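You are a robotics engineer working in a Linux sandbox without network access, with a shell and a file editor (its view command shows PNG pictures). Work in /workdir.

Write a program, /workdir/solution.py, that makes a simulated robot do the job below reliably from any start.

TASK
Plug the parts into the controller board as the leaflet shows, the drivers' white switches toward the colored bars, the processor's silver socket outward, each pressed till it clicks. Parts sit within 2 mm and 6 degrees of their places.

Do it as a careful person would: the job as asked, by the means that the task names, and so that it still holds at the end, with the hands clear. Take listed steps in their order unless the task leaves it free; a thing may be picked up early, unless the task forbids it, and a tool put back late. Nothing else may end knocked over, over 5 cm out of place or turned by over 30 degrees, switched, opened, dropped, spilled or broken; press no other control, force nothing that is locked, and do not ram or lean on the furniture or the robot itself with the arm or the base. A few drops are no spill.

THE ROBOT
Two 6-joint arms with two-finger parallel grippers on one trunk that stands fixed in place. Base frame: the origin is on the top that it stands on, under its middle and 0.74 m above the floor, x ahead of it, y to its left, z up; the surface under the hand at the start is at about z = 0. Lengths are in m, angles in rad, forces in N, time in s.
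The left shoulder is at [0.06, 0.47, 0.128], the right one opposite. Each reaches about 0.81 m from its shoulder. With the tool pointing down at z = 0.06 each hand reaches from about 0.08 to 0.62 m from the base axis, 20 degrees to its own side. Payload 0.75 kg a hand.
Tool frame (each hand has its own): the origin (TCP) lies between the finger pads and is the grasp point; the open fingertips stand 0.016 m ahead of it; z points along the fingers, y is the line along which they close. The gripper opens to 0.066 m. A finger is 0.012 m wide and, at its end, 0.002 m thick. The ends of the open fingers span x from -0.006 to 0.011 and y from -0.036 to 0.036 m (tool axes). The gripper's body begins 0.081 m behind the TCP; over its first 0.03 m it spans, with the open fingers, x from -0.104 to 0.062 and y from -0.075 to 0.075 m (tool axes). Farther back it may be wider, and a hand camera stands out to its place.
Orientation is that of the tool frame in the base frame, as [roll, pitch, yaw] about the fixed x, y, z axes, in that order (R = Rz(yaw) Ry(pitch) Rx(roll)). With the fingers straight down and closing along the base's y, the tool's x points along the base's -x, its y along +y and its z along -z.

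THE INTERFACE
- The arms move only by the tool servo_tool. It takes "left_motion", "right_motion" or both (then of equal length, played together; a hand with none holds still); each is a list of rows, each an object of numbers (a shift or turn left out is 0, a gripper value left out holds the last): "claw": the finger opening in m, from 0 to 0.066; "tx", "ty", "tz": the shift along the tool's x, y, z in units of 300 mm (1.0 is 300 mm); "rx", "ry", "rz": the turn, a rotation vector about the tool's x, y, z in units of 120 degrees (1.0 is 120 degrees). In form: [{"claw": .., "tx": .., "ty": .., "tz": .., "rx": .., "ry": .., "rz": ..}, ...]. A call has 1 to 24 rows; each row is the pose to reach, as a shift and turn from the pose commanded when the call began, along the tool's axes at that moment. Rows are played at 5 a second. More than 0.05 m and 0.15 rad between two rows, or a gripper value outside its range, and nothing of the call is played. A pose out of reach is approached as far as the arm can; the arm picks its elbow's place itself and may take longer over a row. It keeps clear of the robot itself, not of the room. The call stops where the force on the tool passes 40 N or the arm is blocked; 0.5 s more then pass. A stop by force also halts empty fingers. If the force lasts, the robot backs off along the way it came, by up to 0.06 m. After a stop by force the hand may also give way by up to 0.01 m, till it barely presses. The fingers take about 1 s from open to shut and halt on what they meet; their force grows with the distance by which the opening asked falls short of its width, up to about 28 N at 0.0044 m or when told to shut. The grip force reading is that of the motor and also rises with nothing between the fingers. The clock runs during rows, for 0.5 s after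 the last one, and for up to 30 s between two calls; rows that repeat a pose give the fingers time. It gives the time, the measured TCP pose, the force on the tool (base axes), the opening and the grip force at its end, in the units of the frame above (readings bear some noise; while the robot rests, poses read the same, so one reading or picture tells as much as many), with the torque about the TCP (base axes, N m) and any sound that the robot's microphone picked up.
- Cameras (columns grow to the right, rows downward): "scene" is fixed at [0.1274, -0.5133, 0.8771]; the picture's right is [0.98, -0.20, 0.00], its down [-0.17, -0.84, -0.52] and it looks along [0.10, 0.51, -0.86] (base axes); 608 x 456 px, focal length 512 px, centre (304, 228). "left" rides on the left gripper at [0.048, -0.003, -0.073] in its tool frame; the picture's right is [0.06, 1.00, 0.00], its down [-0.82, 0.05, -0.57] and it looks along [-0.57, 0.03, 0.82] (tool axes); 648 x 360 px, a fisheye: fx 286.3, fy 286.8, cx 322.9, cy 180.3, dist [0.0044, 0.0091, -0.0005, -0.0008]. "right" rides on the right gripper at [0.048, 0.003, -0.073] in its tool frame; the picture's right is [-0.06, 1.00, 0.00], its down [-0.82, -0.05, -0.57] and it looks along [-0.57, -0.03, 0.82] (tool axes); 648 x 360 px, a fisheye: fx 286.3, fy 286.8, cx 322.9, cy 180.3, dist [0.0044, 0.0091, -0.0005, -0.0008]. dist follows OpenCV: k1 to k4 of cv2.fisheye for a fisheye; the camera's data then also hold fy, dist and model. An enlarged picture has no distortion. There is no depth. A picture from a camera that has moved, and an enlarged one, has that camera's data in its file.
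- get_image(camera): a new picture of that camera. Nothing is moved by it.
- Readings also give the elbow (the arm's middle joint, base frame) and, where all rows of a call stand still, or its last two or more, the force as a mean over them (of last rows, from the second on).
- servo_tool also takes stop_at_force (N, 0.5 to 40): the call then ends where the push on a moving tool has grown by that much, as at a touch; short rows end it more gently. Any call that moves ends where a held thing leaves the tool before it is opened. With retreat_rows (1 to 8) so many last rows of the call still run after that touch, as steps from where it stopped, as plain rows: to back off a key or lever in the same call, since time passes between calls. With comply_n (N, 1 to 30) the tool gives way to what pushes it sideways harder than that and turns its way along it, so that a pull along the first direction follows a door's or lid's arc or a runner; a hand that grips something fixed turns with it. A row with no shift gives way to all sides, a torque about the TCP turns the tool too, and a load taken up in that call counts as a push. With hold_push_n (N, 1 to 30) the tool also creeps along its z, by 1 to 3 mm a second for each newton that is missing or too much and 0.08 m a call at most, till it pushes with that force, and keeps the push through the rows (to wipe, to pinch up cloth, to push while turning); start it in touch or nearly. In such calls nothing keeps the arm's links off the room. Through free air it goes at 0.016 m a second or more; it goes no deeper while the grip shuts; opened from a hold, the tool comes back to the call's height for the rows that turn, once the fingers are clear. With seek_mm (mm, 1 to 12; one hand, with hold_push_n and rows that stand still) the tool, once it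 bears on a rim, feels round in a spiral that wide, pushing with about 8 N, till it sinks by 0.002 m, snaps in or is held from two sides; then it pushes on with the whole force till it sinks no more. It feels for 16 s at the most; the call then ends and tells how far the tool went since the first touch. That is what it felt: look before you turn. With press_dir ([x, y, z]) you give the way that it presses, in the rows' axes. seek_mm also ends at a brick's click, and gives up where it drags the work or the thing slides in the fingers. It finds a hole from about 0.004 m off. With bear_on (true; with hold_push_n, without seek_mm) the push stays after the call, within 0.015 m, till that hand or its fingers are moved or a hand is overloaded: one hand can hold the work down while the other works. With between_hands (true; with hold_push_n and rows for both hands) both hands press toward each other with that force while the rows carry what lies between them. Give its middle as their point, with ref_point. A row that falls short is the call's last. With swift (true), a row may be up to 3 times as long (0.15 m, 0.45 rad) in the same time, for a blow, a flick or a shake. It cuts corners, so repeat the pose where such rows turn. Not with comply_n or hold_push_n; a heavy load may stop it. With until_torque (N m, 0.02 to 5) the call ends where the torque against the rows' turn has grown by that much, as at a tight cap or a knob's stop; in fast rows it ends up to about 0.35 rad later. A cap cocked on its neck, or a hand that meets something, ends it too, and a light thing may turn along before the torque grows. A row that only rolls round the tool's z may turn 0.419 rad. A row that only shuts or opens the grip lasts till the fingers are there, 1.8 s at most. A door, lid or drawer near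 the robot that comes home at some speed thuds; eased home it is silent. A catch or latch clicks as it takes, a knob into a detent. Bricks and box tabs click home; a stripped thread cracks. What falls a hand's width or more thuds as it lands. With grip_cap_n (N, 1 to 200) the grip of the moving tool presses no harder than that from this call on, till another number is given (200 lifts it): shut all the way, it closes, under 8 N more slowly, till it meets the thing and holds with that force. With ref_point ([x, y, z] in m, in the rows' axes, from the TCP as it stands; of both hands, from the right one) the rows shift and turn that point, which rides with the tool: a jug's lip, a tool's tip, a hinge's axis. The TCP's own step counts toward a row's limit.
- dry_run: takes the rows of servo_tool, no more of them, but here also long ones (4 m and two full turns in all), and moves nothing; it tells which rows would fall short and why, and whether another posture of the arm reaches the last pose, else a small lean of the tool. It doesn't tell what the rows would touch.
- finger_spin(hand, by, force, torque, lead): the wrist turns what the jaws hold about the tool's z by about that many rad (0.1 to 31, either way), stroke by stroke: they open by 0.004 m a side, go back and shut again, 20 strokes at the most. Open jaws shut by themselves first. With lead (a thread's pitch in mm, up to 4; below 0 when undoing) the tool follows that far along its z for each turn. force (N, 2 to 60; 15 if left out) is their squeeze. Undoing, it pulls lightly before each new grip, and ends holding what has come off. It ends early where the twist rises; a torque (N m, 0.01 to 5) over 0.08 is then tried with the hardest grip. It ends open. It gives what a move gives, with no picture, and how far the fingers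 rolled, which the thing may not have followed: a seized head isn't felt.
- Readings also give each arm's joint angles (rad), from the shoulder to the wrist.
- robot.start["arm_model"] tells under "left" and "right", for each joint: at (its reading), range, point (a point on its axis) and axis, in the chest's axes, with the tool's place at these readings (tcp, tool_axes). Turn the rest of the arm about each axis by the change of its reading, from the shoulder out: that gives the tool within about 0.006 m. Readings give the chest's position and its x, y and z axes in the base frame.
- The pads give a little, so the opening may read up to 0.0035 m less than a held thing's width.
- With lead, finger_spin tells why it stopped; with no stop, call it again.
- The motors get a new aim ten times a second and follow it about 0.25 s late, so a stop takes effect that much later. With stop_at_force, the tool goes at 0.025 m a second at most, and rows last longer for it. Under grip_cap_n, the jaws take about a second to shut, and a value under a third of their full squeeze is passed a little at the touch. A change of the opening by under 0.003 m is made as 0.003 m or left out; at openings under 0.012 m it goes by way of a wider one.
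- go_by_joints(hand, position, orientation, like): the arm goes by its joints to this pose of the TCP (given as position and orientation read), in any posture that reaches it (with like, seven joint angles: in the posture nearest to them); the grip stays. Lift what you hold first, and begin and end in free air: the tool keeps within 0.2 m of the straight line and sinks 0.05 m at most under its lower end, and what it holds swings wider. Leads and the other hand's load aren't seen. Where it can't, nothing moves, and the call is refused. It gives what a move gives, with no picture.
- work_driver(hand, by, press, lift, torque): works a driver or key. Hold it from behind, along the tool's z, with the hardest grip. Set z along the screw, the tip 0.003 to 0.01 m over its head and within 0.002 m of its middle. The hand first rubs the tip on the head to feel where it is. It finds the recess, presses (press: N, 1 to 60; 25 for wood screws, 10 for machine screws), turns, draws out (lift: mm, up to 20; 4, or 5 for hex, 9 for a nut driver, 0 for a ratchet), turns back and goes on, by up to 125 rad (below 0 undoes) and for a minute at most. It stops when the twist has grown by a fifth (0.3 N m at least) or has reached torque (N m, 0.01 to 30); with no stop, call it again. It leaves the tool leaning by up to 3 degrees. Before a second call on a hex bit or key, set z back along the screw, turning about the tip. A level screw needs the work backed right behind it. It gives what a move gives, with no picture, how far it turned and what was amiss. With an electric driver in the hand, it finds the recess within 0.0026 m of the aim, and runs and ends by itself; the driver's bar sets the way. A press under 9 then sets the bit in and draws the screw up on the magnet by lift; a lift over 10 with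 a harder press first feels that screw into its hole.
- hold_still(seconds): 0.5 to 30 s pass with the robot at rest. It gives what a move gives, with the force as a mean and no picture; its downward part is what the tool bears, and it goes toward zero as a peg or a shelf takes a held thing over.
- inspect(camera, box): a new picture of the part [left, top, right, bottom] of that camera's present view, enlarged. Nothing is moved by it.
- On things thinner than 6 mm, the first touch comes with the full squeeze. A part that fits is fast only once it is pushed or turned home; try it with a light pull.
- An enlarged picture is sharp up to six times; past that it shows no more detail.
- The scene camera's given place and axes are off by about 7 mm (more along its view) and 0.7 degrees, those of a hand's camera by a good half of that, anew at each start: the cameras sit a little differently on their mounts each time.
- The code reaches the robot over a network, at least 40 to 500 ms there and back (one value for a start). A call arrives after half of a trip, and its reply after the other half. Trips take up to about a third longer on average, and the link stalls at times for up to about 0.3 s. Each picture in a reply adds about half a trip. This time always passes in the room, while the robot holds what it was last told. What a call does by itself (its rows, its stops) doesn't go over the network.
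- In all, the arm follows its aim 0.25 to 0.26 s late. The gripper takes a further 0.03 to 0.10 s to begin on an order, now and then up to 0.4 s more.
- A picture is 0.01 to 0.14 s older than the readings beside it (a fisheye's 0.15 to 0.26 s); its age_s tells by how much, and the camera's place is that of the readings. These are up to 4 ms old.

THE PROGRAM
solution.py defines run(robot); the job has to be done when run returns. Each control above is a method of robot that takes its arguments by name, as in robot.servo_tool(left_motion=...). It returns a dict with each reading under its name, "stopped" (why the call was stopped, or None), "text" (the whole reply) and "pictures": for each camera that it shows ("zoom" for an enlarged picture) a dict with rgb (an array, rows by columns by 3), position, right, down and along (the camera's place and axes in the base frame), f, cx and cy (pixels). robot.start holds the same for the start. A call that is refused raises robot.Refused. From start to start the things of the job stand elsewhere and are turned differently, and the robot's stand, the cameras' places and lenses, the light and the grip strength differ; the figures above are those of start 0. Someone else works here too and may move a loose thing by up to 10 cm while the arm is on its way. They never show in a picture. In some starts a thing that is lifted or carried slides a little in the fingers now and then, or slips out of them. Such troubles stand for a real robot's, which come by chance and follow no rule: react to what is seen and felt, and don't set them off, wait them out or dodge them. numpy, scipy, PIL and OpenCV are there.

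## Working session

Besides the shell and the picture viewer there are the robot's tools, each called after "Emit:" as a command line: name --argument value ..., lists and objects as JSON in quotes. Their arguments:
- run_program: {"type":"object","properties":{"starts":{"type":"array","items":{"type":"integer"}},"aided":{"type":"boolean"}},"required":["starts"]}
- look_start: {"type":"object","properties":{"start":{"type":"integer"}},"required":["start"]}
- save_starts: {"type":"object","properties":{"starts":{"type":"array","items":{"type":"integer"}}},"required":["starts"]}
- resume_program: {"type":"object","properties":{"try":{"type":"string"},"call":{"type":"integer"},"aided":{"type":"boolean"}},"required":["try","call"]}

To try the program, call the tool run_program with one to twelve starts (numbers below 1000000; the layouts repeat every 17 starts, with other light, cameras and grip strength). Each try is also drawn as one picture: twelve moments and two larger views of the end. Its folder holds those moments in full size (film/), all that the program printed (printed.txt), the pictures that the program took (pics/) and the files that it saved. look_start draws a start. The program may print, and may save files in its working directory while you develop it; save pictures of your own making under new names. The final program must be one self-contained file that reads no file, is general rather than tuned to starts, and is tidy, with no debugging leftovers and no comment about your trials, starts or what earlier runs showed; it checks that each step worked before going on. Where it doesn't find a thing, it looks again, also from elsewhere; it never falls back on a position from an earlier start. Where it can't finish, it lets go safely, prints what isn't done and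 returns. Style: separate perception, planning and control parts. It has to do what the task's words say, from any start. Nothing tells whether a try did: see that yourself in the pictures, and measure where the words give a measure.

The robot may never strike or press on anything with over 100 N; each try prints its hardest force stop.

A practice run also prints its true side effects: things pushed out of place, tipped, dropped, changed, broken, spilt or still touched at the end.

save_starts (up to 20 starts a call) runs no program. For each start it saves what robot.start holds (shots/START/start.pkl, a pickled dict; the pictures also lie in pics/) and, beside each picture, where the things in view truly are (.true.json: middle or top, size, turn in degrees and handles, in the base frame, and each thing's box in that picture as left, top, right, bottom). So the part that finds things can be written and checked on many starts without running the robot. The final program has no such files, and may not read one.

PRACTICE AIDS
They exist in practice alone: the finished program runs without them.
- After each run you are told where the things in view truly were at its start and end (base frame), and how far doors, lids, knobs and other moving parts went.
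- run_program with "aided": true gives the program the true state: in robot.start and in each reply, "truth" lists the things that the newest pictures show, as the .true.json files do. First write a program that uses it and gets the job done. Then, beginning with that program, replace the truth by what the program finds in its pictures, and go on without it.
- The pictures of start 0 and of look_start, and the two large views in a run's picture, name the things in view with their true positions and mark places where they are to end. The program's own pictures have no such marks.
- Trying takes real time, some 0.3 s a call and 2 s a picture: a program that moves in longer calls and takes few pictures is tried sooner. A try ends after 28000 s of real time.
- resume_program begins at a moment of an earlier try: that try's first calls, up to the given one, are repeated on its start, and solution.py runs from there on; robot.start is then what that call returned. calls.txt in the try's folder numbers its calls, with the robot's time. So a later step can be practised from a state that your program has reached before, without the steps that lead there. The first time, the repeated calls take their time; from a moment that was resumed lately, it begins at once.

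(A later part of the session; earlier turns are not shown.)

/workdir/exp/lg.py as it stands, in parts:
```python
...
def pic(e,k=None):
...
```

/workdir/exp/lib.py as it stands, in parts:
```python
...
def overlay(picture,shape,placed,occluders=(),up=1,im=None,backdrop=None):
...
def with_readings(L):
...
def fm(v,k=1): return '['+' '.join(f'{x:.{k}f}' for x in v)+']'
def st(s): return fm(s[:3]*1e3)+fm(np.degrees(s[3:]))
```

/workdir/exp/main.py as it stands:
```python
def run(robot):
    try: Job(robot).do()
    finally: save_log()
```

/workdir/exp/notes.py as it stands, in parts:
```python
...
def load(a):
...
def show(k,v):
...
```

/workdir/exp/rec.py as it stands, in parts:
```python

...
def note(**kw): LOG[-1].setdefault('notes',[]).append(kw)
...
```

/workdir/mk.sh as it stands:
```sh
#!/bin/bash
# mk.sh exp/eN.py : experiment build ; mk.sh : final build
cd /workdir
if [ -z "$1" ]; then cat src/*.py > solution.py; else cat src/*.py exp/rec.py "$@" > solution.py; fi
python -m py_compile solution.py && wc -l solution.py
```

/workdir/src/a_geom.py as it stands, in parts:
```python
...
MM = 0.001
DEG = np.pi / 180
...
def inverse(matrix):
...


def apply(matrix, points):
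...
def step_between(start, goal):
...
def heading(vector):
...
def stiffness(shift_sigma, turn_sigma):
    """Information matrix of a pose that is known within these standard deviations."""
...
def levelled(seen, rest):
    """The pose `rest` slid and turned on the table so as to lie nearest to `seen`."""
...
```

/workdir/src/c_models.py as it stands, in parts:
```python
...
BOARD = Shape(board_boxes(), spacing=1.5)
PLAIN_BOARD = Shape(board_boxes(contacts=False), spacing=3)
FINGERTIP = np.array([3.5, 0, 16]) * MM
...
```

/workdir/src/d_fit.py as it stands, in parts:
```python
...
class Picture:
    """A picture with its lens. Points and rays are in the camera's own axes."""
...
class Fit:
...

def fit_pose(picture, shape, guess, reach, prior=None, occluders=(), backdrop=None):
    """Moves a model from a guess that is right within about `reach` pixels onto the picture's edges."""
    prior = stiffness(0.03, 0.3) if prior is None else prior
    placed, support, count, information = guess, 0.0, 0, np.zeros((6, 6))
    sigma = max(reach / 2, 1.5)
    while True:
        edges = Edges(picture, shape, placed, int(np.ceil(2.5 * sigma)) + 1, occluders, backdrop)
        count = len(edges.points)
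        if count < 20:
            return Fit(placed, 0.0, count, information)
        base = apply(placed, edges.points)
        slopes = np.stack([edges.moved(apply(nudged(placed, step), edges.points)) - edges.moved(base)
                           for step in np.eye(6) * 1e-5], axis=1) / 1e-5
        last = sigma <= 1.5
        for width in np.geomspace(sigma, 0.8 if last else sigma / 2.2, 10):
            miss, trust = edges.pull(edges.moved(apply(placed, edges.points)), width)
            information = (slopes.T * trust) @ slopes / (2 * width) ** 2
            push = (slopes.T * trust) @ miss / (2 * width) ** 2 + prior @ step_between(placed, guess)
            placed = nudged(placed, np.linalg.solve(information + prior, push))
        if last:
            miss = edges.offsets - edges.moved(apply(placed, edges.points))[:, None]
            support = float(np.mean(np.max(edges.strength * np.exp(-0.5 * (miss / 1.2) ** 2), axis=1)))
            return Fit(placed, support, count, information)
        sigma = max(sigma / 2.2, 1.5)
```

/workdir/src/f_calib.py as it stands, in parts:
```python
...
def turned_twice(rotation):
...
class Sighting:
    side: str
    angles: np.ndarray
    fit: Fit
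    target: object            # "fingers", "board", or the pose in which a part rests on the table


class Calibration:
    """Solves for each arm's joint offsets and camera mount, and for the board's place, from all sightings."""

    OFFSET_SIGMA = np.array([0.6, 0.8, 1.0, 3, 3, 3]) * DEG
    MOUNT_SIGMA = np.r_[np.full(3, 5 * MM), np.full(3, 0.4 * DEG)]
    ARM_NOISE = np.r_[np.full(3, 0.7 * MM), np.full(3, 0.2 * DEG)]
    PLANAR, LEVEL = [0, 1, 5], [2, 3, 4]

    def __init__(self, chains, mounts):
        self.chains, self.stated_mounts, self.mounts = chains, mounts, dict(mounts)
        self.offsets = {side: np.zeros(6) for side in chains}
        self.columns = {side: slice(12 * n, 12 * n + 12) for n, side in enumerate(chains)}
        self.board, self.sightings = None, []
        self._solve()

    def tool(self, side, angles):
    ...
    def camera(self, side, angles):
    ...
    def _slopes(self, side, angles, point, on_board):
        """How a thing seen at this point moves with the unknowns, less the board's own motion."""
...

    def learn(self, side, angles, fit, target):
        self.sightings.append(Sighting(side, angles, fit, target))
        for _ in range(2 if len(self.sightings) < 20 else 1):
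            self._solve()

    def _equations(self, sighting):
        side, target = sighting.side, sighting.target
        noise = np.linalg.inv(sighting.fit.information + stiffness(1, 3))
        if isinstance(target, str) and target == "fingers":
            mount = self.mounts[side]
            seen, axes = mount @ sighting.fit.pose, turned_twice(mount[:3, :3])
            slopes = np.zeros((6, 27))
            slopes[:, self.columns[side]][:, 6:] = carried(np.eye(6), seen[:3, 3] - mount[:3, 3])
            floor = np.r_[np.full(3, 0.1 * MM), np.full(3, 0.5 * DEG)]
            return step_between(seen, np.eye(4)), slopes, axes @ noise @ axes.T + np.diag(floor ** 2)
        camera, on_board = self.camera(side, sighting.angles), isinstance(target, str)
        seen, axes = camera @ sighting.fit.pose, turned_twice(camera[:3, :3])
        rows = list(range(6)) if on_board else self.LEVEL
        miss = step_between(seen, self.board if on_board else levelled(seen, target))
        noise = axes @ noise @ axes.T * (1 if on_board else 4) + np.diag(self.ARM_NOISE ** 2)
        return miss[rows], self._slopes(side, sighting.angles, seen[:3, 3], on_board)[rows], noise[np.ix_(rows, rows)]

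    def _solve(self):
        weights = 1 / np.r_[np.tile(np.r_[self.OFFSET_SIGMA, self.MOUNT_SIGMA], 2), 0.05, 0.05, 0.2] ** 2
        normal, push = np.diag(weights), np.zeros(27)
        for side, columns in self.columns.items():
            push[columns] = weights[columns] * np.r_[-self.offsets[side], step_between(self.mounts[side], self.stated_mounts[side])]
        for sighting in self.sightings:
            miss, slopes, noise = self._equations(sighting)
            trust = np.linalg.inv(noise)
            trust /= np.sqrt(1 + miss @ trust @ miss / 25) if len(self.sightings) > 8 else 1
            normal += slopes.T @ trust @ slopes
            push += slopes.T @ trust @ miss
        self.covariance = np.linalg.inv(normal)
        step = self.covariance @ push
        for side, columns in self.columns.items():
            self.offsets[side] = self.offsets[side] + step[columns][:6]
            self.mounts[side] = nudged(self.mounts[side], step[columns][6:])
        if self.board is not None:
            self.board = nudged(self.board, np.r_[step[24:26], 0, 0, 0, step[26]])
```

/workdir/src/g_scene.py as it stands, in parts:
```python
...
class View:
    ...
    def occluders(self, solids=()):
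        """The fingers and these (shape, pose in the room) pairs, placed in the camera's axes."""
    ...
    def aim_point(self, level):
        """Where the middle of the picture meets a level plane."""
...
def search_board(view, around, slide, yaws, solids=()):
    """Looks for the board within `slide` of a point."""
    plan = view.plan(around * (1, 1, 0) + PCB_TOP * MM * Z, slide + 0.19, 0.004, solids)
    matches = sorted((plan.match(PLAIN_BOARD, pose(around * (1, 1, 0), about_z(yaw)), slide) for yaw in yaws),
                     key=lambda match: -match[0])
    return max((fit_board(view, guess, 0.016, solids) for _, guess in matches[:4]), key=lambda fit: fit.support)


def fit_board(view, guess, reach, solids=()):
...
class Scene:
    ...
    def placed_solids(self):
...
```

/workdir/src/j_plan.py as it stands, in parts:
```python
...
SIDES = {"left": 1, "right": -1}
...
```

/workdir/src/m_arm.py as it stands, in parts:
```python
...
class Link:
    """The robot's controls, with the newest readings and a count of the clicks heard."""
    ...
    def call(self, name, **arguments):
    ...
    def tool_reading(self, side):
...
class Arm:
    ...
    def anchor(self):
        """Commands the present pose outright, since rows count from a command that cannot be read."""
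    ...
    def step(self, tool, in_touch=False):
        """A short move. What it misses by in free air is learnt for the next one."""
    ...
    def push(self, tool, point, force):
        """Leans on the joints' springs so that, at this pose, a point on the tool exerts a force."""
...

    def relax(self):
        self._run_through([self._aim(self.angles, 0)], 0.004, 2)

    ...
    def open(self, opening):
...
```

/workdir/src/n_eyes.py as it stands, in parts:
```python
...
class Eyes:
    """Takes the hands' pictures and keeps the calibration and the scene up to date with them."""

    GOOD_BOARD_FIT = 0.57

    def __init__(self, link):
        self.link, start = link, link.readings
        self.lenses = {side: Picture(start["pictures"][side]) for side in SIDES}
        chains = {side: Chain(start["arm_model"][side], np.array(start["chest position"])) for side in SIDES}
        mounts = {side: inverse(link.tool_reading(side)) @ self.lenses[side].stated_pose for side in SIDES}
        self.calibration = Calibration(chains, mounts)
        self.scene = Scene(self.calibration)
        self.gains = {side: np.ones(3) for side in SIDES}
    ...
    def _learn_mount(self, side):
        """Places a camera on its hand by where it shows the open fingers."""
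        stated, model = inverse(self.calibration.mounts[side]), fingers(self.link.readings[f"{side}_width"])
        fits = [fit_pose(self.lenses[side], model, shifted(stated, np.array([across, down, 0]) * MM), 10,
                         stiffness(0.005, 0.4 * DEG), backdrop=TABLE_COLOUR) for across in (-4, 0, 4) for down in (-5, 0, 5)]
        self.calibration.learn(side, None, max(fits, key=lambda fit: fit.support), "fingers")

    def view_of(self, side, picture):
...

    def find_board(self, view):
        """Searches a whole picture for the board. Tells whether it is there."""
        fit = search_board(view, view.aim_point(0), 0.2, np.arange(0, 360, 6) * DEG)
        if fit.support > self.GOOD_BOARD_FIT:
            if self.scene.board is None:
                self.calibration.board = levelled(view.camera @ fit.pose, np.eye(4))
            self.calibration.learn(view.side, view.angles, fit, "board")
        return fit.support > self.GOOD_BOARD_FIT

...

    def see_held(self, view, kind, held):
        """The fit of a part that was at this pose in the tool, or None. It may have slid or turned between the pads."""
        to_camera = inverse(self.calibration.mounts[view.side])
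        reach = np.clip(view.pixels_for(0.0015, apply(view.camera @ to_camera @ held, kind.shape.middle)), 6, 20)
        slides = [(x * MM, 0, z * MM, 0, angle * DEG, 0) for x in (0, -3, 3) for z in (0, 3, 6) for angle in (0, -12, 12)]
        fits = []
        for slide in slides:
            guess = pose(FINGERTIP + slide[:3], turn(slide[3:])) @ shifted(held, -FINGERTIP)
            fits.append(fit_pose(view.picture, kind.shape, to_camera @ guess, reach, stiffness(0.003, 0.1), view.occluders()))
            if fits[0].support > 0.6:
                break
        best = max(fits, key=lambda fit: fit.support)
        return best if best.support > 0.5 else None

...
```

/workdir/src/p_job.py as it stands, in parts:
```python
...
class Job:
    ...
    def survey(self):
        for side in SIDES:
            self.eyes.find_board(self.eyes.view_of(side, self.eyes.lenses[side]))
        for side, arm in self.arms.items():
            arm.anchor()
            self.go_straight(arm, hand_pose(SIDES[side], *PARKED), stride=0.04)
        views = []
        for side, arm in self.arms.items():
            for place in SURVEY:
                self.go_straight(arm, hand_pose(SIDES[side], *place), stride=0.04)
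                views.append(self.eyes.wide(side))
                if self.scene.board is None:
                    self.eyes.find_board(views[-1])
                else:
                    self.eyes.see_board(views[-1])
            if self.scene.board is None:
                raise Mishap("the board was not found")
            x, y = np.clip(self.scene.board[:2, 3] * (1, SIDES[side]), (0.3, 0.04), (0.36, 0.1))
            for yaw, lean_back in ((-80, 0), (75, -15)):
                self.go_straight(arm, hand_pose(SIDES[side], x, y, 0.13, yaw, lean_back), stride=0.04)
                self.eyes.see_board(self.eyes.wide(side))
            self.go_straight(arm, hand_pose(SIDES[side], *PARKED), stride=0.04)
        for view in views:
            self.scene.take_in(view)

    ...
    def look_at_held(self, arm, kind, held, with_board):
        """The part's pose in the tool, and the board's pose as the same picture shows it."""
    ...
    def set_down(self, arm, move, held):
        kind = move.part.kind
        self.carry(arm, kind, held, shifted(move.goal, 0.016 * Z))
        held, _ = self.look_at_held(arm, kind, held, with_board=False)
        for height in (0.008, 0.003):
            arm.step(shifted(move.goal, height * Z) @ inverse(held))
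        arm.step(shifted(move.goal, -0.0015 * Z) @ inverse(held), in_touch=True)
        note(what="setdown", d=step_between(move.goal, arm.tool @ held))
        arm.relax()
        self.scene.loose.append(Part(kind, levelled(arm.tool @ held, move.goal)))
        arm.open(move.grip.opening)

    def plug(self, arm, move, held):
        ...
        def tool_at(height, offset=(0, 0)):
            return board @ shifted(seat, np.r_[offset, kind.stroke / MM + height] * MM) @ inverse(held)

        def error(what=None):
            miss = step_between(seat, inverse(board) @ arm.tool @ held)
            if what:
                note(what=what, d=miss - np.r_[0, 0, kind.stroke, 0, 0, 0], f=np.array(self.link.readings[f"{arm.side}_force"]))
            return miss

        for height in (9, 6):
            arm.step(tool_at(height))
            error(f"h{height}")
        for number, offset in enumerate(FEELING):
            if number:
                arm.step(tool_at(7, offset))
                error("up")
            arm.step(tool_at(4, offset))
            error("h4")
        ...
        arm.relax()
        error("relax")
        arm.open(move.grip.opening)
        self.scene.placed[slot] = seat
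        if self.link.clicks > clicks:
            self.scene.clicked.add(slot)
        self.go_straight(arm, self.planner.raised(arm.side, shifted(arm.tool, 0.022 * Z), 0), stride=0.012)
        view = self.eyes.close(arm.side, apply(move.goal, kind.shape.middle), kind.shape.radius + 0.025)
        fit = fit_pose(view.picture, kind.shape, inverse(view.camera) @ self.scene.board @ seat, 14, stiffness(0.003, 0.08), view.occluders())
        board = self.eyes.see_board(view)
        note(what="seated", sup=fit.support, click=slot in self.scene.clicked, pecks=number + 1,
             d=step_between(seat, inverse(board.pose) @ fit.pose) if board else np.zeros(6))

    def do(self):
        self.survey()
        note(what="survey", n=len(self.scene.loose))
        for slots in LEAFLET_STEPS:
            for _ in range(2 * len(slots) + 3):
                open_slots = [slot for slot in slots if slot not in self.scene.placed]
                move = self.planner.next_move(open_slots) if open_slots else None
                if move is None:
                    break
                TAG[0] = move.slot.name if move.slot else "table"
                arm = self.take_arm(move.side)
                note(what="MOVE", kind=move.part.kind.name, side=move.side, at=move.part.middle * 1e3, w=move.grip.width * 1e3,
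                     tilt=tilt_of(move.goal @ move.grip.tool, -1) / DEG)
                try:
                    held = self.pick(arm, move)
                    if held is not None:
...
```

```bash
cd /workdir && python - <<'EOF'
import re
s=open('src/n_eyes.py').read()
a=s.index('    def find_board');b=s.index('    def see_held')
s=s[:a]+'''    def find_board(self, view, around):
        """Searches a picture for the board, widely about a point. Tells whether it is there."""
        fit = search_board(view, around, 0.2, np.arange(0, 360, 6) * DEG)
        if not self._bears_out(fit, 800):
            return False
        if self.scene.board is None:
            self.calibration.board = levelled(view.camera @ fit.pose, np.eye(4))
        self.calibration.learn(view.side, view.angles, fit, "board")
        return True

    def see_board(self, view, solids=()):
        """The board's fit to a picture, or None."""
        board = self.scene.board
        solids = self.scene.placed_solids() + [part.solid for part in self.scene.loose] + list(solids)
        fit = fit_board(view, board, 0.003, solids)
        if fit.count > 150 and not self._bears_out(fit):
            fit = fit_board(view, board, 0.008, solids)
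        if fit.count > 800 and not self._bears_out(fit):
            fit = search_board(view, board[:3, 3], 0.06, heading(board[:, 0]) + np.arange(-9, 10, 3) * DEG, solids)
        if not self._bears_out(fit) or self.calibration.surprise(view.side, view.angles, fit) > 60:
            return None
        self.calibration.learn(view.side, view.angles, fit, "board")
        return fit

    def _bears_out(self, fit, least_count=150):
        return fit.support > self.GOOD_BOARD_FIT and fit.count > least_count

'''+s[b:]
open('src/n_eyes.py','w').write(s)
s=open('src/f_calib.py').read()
s=s.replace('''    def learn(self''','''    def surprise(self, side, angles, fit):
        """The squared distance, in standard deviations, of a sighting of the board from what was expected."""
        miss, slopes, noise = self._equations(Sighting(side, angles, fit, "board"))
        return miss @ np.linalg.solve(slopes @ self.covariance @ slopes.T + noise, miss)

    def board_sightings(self, side):
        return sum(sighting.side == side and sighting.target is "board" for sighting in self.sightings)

    def learn(self''').replace('sighting.target is "board"','sighting.target == "board"')
# sightings of resting parts are not used
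s=s.replace('''    target: object            # "fingers", "board", or the pose in which a part rests on the table''','''    target: str               # "fingers" or "board"''')
s=s.replace('''if isinstance(target, str) and target == "fingers":''','''if target == "fingers":''')
a=s.index('        camera, on_board = self.camera');b=s.index('    def _solve')
s=s[:a]+'''        camera = self.camera(side, sighting.angles)
        seen, axes = camera @ sighting.fit.pose, turned_twice(camera[:3, :3])
        return (step_between(seen, self.board), self._slopes(side, sighting.angles, seen[:3, 3], True),
                axes @ noise @ axes.T + np.diag(self.ARM_NOISE ** 2))

'''+s[b:]
s=s.replace("    PLANAR, LEVEL = [0, 1, 5], [2, 3, 4]\n","    PLANAR = [0, 1, 5]\n")
open('src/f_calib.py','w').write(s)
EOF
cat > exp/d1.py <<'EOF'
from lib import *
import sys,time
L=with_readings(load(14))
class R:
    def __init__(s): s.start=dict(L[0]); s.start['pictures']={k:pic(L[0],k) for k in L[0]['pics']}
link=Link(R())
eyes=Eyes(link);cal=eyes.calibration
mid=sum(link.tool_reading(s)[:3,3] for s in SIDES)/2
if len(sys.argv)<2:
  for side in SIDES: print(side,eyes.find_board(eyes.view_of(side,eyes.lenses[side]),mid))
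else: print(eyes.find_board(eyes.view_of('right',eyes.lenses['right']),mid))
_s=cal.surprise
def sp(*a):
    v=_s(*a);S.append(v);return v
cal.surprise=sp
for e in L[:int(sys.argv[1]) if len(sys.argv)>1 else 400]:
    if e['call']=='inspect':
        link.readings=e['R'];side=e['kw']['camera'];S=[];t=time.time()
        v=eyes.view_of(side,Picture(pic(e)));f=eyes.see_board(v)
        print(e['n'],side,'sup %.2f n %d'%(f.support,f.count) if f else None,fm(S),fm(np.degrees(cal.offsets[side])),fm(cal.board[:2,3]*1e3),'%.1fs'%(time.time()-t))
EOF
cd exp && python d1.py | head -50;  python d1.py 22
```

```text
left True
right True
6 left None [66.2] [0.8 -0.9 2.2 0.7 -5.9 5.6] [351.7 1.3] 0.9s
8 left sup 0.80 n 2921 [48.1] [0.3 -1.7 -0.1 2.2 -3.8 5.9] [351.2 4.9] 1.3s
10 left None [] [0.3 -1.7 -0.1 2.2 -3.8 5.9] [351.2 4.9] 0.0s
12 left None [] [0.3 -1.7 -0.1 2.2 -3.8 5.9] [351.2 4.9] 0.0s
14 left sup 0.70 n 206 [7.8] [0.2 -1.4 0.1 2.3 -3.6 5.7] [349.7 6.6] 0.1s
16 left None [92.7] [0.2 -1.4 0.1 2.3 -3.6 5.7] [349.7 6.6] 0.1s
18 left None [101.0] [0.2 -1.4 0.1 2.3 -3.6 5.7] [349.7 6.6] 0.4s
21 left None [80.8] [0.2 -1.4 0.1 2.3 -3.6 5.7] [349.7 6.6] 0.3s
24 right sup 0.60 n 454 [27.2] [-0.6 -0.1 -0.2 0.4 -2.6 0.6] [347.7 6.8] 0.1s
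26 right sup 0.74 n 1559 [8.5] [-0.6 0.1 0.1 0.7 -2.8 0.6] [346.7 7.5] 0.1s
28 right None [] [-0.6 0.1 0.1 0.7 -2.8 0.6] [346.7 7.5] 0.0s
30 right None [] [-0.6 0.1 0.1 0.7 -2.8 0.6] [346.7 7.5] 0.0s
32 right sup 0.77 n 197 [1.4] [-0.4 0.1 0.1 0.7 -2.9 0.6] [346.1 8.7] 0.1s
34 right sup 0.77 n 3697 [4.1] [-0.4 -0.0 0.0 0.8 -2.9 0.5] [346.0 9.7] 0.1s
36 right sup 0.79 n 3736 [1.7] [-0.4 -0.0 0.1 0.8 -3.0 0.5] [346.0 10.0] 0.2s
39 right sup 0.83 n 1983 [0.8] [-0.4 0.0 0.1 0.8 -3.0 0.5] [345.9 10.2] 0.2s
42 right sup 0.71 n 183 [4.3] [-0.4 -0.0 -0.0 0.8 -2.9 0.5] [345.8 10.2] 0.1s
50 right sup 0.69 n 408 [1.1] [-0.4 -0.0 -0.0 0.8 -2.9 0.5] [345.7 10.2] 0.1s
54 right sup 0.65 n 392 [2.4] [-0.4 -0.0 0.0 0.8 -3.0 0.6] [345.6 10.3] 0.1s
69 right sup 0.65 n 433 [1.3] [-0.3 -0.0 0.0 0.8 -3.0 0.6] [345.5 10.3] 0.1s
72 right None [] [-0.3 -0.0 0.0 0.8 -3.0 0.6] [345.5 10.3] 0.1s
80 right sup 0.58 n 606 [1.1] [-0.3 -0.0 0.0 0.8 -3.0 0.6] [345.5 10.3] 0.2s
84 right None [] [-0.3 -0.0 0.0 0.8 -3.0 0.6] [345.5 10.3] 0.2s
99 right sup 0.58 n 580 [1.7] [-0.3 -0.0 0.0 0.8 -2.9 0.6] [345.5 10.3] 0.2s
103 right None [] [-0.3 -0.0 0.0 0.8 -2.9 0.6] [345.5 10.3] 0.0s
112 right sup 0.57 n 796 [0.8] [-0.3 -0.0 0.0 0.8 -3.0 0.6] [345.5 10.4] 0.2s
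116 right None [] [-0.3 -0.0 0.0 0.8 -3.0 0.6] [345.5 10.4] 0.2s
131 right sup 0.58 n 583 [1.7] [-0.3 -0.0 -0.0 0.8 -2.9 0.6] [345.6 10.5] 0.1s
133 right None [] [-0.3 -0.0 -0.0 0.8 -2.9 0.6] [345.6 10.5] 0.0s
140 right sup 0.61 n 722 [0.6] [-0.3 -0.1 -0.0 0.8 -2.9 0.6] [345.6 10.5] 0.1s
144 right sup 0.59 n 567 [2.5] [-0.3 -0.1 -0.1 0.7 -2.9 0.5] [345.6 10.5] 0.1s
179 right sup 0.59 n 614 [2.4] [-0.3 -0.1 -0.1 0.7 -2.9 0.5] [345.7 10.5] 0.1s
181 right None [] [-0.3 -0.1 -0.1 0.7 -2.9 0.5] [345.7 10.5] 0.2s
189 right sup 0.64 n 786 [0.4] [-0.3 -0.1 -0.1 0.7 -2.9 0.5] [345.7 10.5] 0.2s
193 right sup 0.65 n 550 [2.6] [-0.3 -0.1 -0.1 0.7 -2.9 0.5] [345.7 10.5] 0.1s
215 right sup 0.59 n 518 [1.0] [-0.3 -0.1 -0.1 0.7 -2.8 0.5] [345.8 10.6] 0.1s
217 right None [] [-0.3 -0.1 -0.1 0.7 -2.8 0.5] [345.8 10.6] 0.0s
229 right None [] [-0.3 -0.1 -0.1 0.7 -2.8 0.5] [345.8 10.6] 0.1s
239 left None [] [0.1 -0.6 0.4 2.4 -3.1 6.0] [345.8 10.6] 0.1s
241 left None [] [0.1 -0.6 0.4 2.4 -3.1 6.0] [345.8 10.6] 0.0s
249 left None [] [0.1 -0.6 0.4 2.4 -3.1 6.0] [345.8 10.6] 0.2s
253 left None [] [0.1 -0.6 0.4 2.4 -3.1 6.0] [345.8 10.6] 0.2s
282 left None [] [0.1 -0.6 0.4 2.4 -3.1 6.0] [345.8 10.6] 0.2s
311 left None [] [0.1 -0.6 0.4 2.4 -3.1 6.0] [345.8 10.6] 0.2s
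340 left None [] [0.1 -0.6 0.4 2.4 -3.1 6.0] [345.8 10.6] 0.2s
364 left sup 0.58 n 296 [36.5] [-0.3 -0.1 0.7 2.8 -3.0 5.3] [344.0 11.8] 0.2s
367 left None [] [-0.3 -0.1 0.7 2.8 -3.0 5.3] [344.0 11.8] 0.0s
369 left None [] [-0.3 -0.1 0.7 2.8 -3.0 5.3] [344.0 11.8] 0.0s
True
6 left None [] [0.0 0.0 0.0 0.0 0.0 0.0] [345.9 10.3] 0.2s
8 left sup 0.80 n 2922 [7.0] [-0.3 -0.5 0.1 3.5 -2.3 5.3] [345.9 12.7] 1.3s
10 left None [] [-0.3 -0.5 0.1 3.5 -2.3 5.3] [345.9 12.7] 0.0s
12 left None [] [-0.3 -0.5 0.1 3.5 -2.3 5.3] [345.9 12.7] 0.0s
14 left sup 0.72 n 205 [3.3] [-0.6 -0.2 0.4 3.5 -2.5 4.7] [345.2 14.0] 0.1s
16 left sup 0.80 n 3902 [2.0] [-0.8 -0.2 0.2 3.9 -2.2 4.3] [345.2 14.6] 0.2s
18 left sup 0.84 n 3530 [1.2] [-0.8 -0.2 0.2 3.8 -2.2 4.4] [344.9 14.7] 0.2s
21 left sup 0.86 n 2609 [1.2] [-0.8 -0.2 0.2 3.8 -2.1 4.4] [344.9 14.7] 0.2s
```

```bash
cd /workdir && cat > exp/d2.py <<'EOF'
from lib import *
import sys,time
L=with_readings(load(14))
class R:
    def __init__(s): s.start=dict(L[0]); s.start['pictures']={k:pic(L[0],k) for k in L[0]['pics']}
link=Link(R())
eyes=Eyes(link);cal=eyes.calibration
mid=sum(link.tool_reading(s)[:3,3] for s in SIDES)/2
v0=eyes.view_of('left',eyes.lenses['left'])
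f0=search_board(v0, mid, 0.2, np.arange(0, 360, 6) * DEG)
print(eyes.find_board(eyes.view_of('right',eyes.lenses['right']),mid))
for e in L[:40]:
    if e['call']=='inspect':
        link.readings=e['R'];side=e['kw']['camera']
        v=eyes.view_of(side,Picture(pic(e)));f=eyes.see_board(v)
print(f0.support,f0.count,st(step_between(cal.board,v0.camera@f0.pose)),cal.surprise('left',v0.angles,f0))
f1=fit_board(v0,cal.board,0.004)
print(f1.support,f1.count,st(step_between(cal.board,v0.camera@f1.pose)),cal.surprise('left',v0.angles,f1))
show([overlay(v0.picture,BOARD,f.pose,v0.occluders(),2)[:, 500:] for f in (f0,f1)],2)
EOF
cd exp && rm -f ../tmp/a.png && python d2.py
```

```text
True
0.5925005318117428 2988 [1.6 4.8 -4.8][3.8 -0.2 0.8] 220.99838883243314
0.6932556174830828 2862 [0.6 1.9 -0.3][0.2 0.3 0.0] 5.104347994573713
```

View /workdir/tmp/a.png

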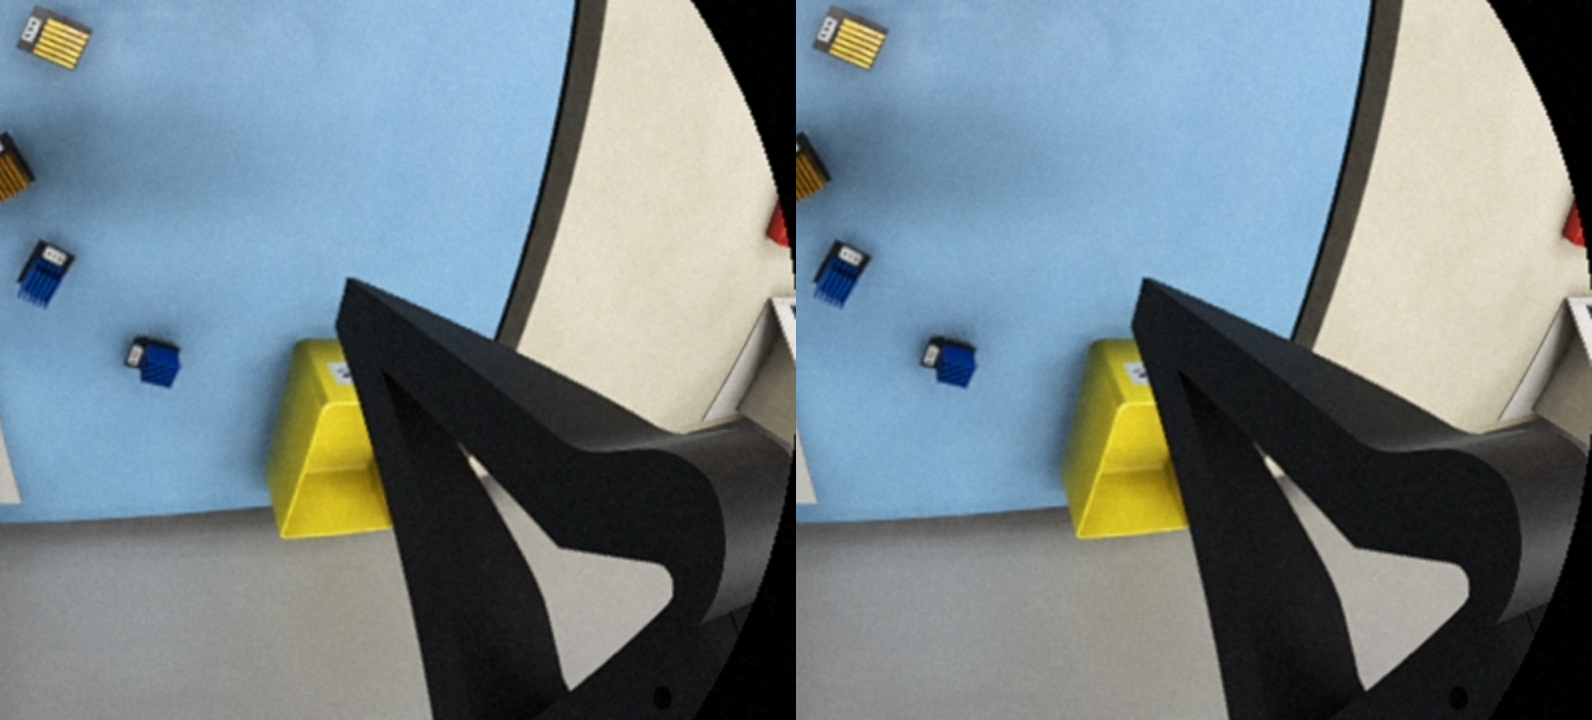

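```bash
cd /workdir && python - <<'EOF'
s=open('src/n_eyes.py').read()
s=s.replace('''        self.calibration.learn(view.side, view.angles, fit, "board")
        return True
''','''        rough = Fit(fit.pose, fit.support, fit.count, stiffness(0.005, 2.5 * DEG))
        self.calibration.learn(view.side, view.angles, rough, "board")
        return True
''')
s=s.replace('''        """Searches a picture for the board, widely about a point. Tells whether it is there."""''','''        """Searches a picture for the board, widely about a point, and places it roughly. Tells whether it is there."""''')
s=s.replace('''        fit = fit_board(view, board, 0.003, solids)
        if fit.count > 150 and not self._bears_out(fit):
            fit = fit_board(view, board, 0.008, solids)
        if fit.count > 800 and not self._bears_out(fit):
            fit = search_board(view, board[:3, 3], 0.06, heading(board[:, 0]) + np.arange(-9, 10, 3) * DEG, solids)
        if not self._bears_out(fit) or self.calibration.surprise(view.side, view.angles, fit) > 60:
            return None
''','''        fit = fit_board(view, board, 0.003, solids)
        if fit.count > 150 and fit.support < self.SURE_BOARD_FIT:
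            fit = best_of(fit, fit_board(view, board, 0.008, solids))
        if fit.count > 800 and fit.support < self.SURE_BOARD_FIT:
            yaws = heading(board[:, 0]) + np.arange(-9, 10, 3) * DEG
            fit = best_of(fit, search_board(view, board[:3, 3], 0.06, yaws, solids))
        sure = fit.support > self.SURE_BOARD_FIT and fit.count > 800
        if not sure and (not self._bears_out(fit) or self.calibration.surprise(view.side, view.angles, fit) > 40):
            return None
''')
s=s.replace("    GOOD_BOARD_FIT = 0.57\n","    GOOD_BOARD_FIT, SURE_BOARD_FIT = 0.57, 0.7\n")
s=s.replace("max(fits, key=lambda fit: fit.support)","best_of(*fits)")
open('src/n_eyes.py','w').write(s)
s=open('src/d_fit.py').read()
s=s.replace('''def fit_pose(''','''def best_of(*fits):
    return max(fits, key=lambda fit: fit.support)


def fit_pose(''')
open('src/d_fit.py','w').write(s)
s=open('src/g_scene.py').read()
s=s.replace('''    return max((fit_board(view, guess, 0.016, solids) for _, guess in matches[:4]), key=lambda fit: fit.support)
''','''    fit = best_of(*(fit_board(view, guess, 0.016, solids) for _, guess in matches[:4]))
    for reach in (0.012, 0.006):
        fit = best_of(fit, fit_board(view, view.camera @ fit.pose, reach, solids))
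    return fit
''')
open('src/g_scene.py','w').write(s)
EOF
cat > exp/d1.py <<'EOF'
from lib import *
import sys,time,glob,pickle
for f in sorted(glob.glob('/workdir/runs/012_*/log.pkl'))+glob.glob('/workdir/runs/014_*/log.pkl'):
    L=with_readings(pickle.load(open(f,'rb')))
    class R:
        def __init__(s): s.start=dict(L[0]); s.start['pictures']={k:pic(L[0],k) for k in L[0]['pics']}
    link=Link(R())
    eyes=Eyes(link);cal=eyes.calibration;t=time.time()
    mid=sum(link.tool_reading(s)[:3,3] for s in SIDES)/2
    print(f[14:27],[eyes.find_board(eyes.view_of(side,eyes.lenses[side]),mid) for side in SIDES],end=' ')
    for e in L[:40]:
        if e['call']=='inspect':
            link.readings=e['R'];side=e['kw']['camera']
            v=eyes.view_of(side,Picture(pic(e)));f=eyes.see_board(v)
            n=fit_board(v,cal.board,0.003).count
            if n>150: print(side[0]+('%.2f'%f.support if f else '--')+'/%d'%n,end=' ')
    print('\n   resid',fm([cal.surprise(s.side,s.angles,s.fit) for s in cal.sightings if s.target=='board'],0),fm(cal.board[:2,3]*1e3),'%.0fs'%(time.time()-t))
EOF
cd exp && python d1.py
```

```text
012_start0/lo [True, True] l0.70/2286 l0.81/2734 l0.85/1608 l0.66/1086 l0.79/1184 r0.77/3398 r0.87/2909 r0.86/2481 r0.74/1253 r0.87/2457 
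   resid [0 0 0 0 1 3 2 1 1 0 1 3] [383.6 -37.6] 9s
012_start14/l [True, True] l0.71/3524 l0.82/2916 l0.80/3060 l0.64/2598 l0.79/2645 r0.77/2011 r0.81/3254 r0.86/1288 r0.70/1078 r0.80/952 
   resid [0 0 1 1 1 4 2 1 1 1 1 1] [334.4 59.4] 9s
012_start15/l [True, True] l0.73/3500 l0.82/2929 l0.82/3093 l0.62/1991 l0.81/2581 r0.68/1894 r0.73/3401 r0.83/1252 r--/924 r0.72/1019 
   resid [0 0 0 0 0 4 1 0 1 1 1] [332.2 59.8] 10s
012_start4/lo [True, True] l0.77/3439 l0.84/3610 l0.86/2421 l0.68/2271 l0.87/1632 r0.75/3326 r0.81/3249 r0.81/1783 r0.69/1994 r0.86/1130 
   resid [0 0 1 0 0 1 1 0 1 0 1 1] [284.3 10.0] 9s
012_start5/lo [True, True] l0.76/2251 l0.84/2535 l0.87/1122 l0.75/754 l0.81/839 r0.76/3505 r0.88/2412 r0.84/3391 r0.68/2410 r0.88/2848 
   resid [0 1 1 0 1 3 2 1 2 1 1 4] [389.2 -94.2] 8s
012_start9/lo [True, True] l0.75/3578 l0.87/2420 l0.85/2727 l0.72/1592 l0.85/2606 r0.73/2548 r0.78/3089 r0.86/1056 r0.74/555 r0.76/1232 
   resid [0 0 1 1 1 2 1 2 1 2 13 1] [386.7 64.2] 7s
014_start2/lo [True, True] l--/658 l0.80/2920 l0.73/205 l0.81/3902 l0.84/3530 l0.86/2609 r0.61/457 r0.75/1559 r0.77/197 r0.77/3697 r0.79/3736 r0.83/1983 
   resid [0 0 1 3 1 1 1 33 1 1 1 1 1] [343.2 13.1] 9s
```

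```bash
cd /workdir && python - <<'EOF'
s=open('src/m_arm.py').read()
s=s.replace('''    def relax(self):''','''    def seek(self, force, reach):
        """Comes down, feels round for the way in, and pushes home."""
        down = self.command[:3, :3].T @ -Z
        reply = self.link.call("servo_tool", **{f"{self.side}_motion": [{"tx": 0.0}] * 5}, hold_push_n=force,
                               seek_mm=reach / MM, press_dir=down.tolist())
        return reply

    def relax(self):''')
open('src/m_arm.py','w').write(s)
s=open('src/p_job.py').read()
s=s.replace('''        for side in SIDES:
            self.eyes.find_board(self.eyes.view_of(side, self.eyes.lenses[side]))
''','''        between_hands = np.mean([arm.tool[:3, 3] for arm in self.arms.values()], axis=0)
        for side in SIDES:
            self.eyes.find_board(self.eyes.view_of(side, self.eyes.lenses[side]), between_hands)
''')
s=s.replace("self.eyes.find_board(views[-1])","self.eyes.find_board(views[-1], views[-1].aim_point(0))")
a=s.index('        for height in (9, 6):');b=s.index('        arm.relax()\n        error("relax")')
s=s[:a]+'''        for height in (8, 4.5):
            arm.step(tool_at(height))
            error(f"h{height}")
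        held, board = self.look_at_held(arm, kind, held, with_board=True)
        for number in range(3):
            arm.step(tool_at(2.5))
            if np.linalg.norm(error("h2.5")[:2]) < 1.0 * MM:
                break
        clicks = self.link.clicks
        reply = arm.seek(22, 3 * MM)
        error("seek")
        note(what="seektext", stopped=reply["stopped"], heard=reply.get("heard"), text=reply["text"][:260], w=arm.width)
        arm.anchor()
        error("anchor")
        if self.link.clicks == clicks:
            held, board = self.look_at_held(arm, kind, held, with_board=True)
            if error("noclick")[2] < kind.stroke - 2 * MM:
                for force in (12, 18, 24, 30):
                    miss = error()
                    tool = tool_at((miss[2] - kind.stroke) / MM, miss[:2] / MM)
                    arm.push(tool, apply(tool, FINGERTIP), -force * Z)
                    error(f"push{force}")
                    if self.link.clicks > clicks:
                        break
'''+s[b:]
s=s.replace("fit = fit_pose(view.picture, kind.shape, inverse(view.camera) @ self.scene.board @ seat, 14, stiffness(0.003, 0.08), view.occluders())",
"fit = fit_pose(view.picture, kind.shape, inverse(view.camera) @ self.scene.board @ seat, 14, stiffness(0.003, 0.08), view.occluders([(PLAIN_BOARD, self.scene.board)]))")
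s=s.replace("2 * len(slots) + 3","2 * len(slots) + 5")
open('src/p_job.py','w').write(s)
EOF
./mk.sh exp/main.py
```

```text
1792 solution.py
```

Emit:
run_program --starts '[0]'

```text
start 0: the program ran to its end; ended at 1186 s after 499 calls; force stops 0; side effects: none; picture: runs/015_start0/film.png
truly, at the start (base frame, m): blue stepper driver middle [0.177, 0.037, 0.014], turned -37.0 degrees; green terminal block middle [0.13, -0.011, 0.011], turned 89.0 degrees; blue stepper driver middle [0.312, 0.229, 0.014], turned 87.0 degrees; green terminal block middle [0.482, -0.233, 0.011], turned -138.0 degrees; blue stepper driver middle [0.23, 0.151, 0.014], turned -18.0 degrees; green terminal block middle [0.151, -0.248, 0.011], turned 167.0 degrees; gold stepper driver middle [0.425, 0.333, 0.011], turned 132.0 degrees; green terminal block middle [0.534, -0.211, 0.011], turned -41.0 degrees; gold stepper driver middle [0.118, 0.126, 0.011], turned -174.0 degrees; green terminal block middle [0.531, -0.007, 0.011], turned -9.0 degrees; gold stepper driver middle [0.52, 0.06, 0.011], turned 157.0 degrees; green terminal block middle [0.292, -0.286, 0.011], turned 90.0 degrees; red processor module middle [0.108, -0.1, 0.012], turned 87.0 degrees; black relay middle [0.472, -0.281, 0.018], turned -96.0 degrees; red fuse middle [0.408, 0.165, 0.002], turned 14.0 degrees; yellow fuse middle [0.505, -0.129, 0.002], turned 49.0 degrees
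truly, at the end (base frame, m): blue stepper driver middle [0.397, 0.059, 0.026], turned -90.0 degrees; green terminal block middle [0.443, -0.145, 0.025], turned -90.0 degrees; blue stepper driver middle [0.393, -0.019, 0.029], turned -92.0 degrees; green terminal block middle [0.443, -0.061, 0.025], turned 88.0 degrees; blue stepper driver middle [0.393, 0.023, 0.029], turned -91.0 degrees; green terminal block middle [0.443, -0.019, 0.025], turned 90.0 degrees; gold stepper driver middle [0.393, -0.061, 0.026], turned -90.0 degrees; green terminal block middle [0.443, 0.065, 0.025], turned -90.0 degrees; gold stepper driver middle [0.393, -0.103, 0.026], turned -91.0 degrees; green terminal block middle [0.531, -0.007, 0.011], turned -9.0 degrees; gold stepper driver middle [0.393, -0.145, 0.027], turned -89.0 degrees; green terminal block middle [0.443, -0.103, 0.025], turned -90.0 degrees; red processor module middle [0.337, 0.04, 0.03], turned -89.0 degrees; black relay middle [0.337, -0.141, 0.032], turned 90.0 degrees; red fuse middle [0.354, -0.033, 0.022], turned 98.0 degrees; yellow fuse middle [0.35, -0.079, 0.015], turned 94.0 degrees
MOTOR 2 the terminal block was not gripped
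not clicked: ['MOTOR 2', 'J1', "the processor's socket", '10 A', '20 A']
```

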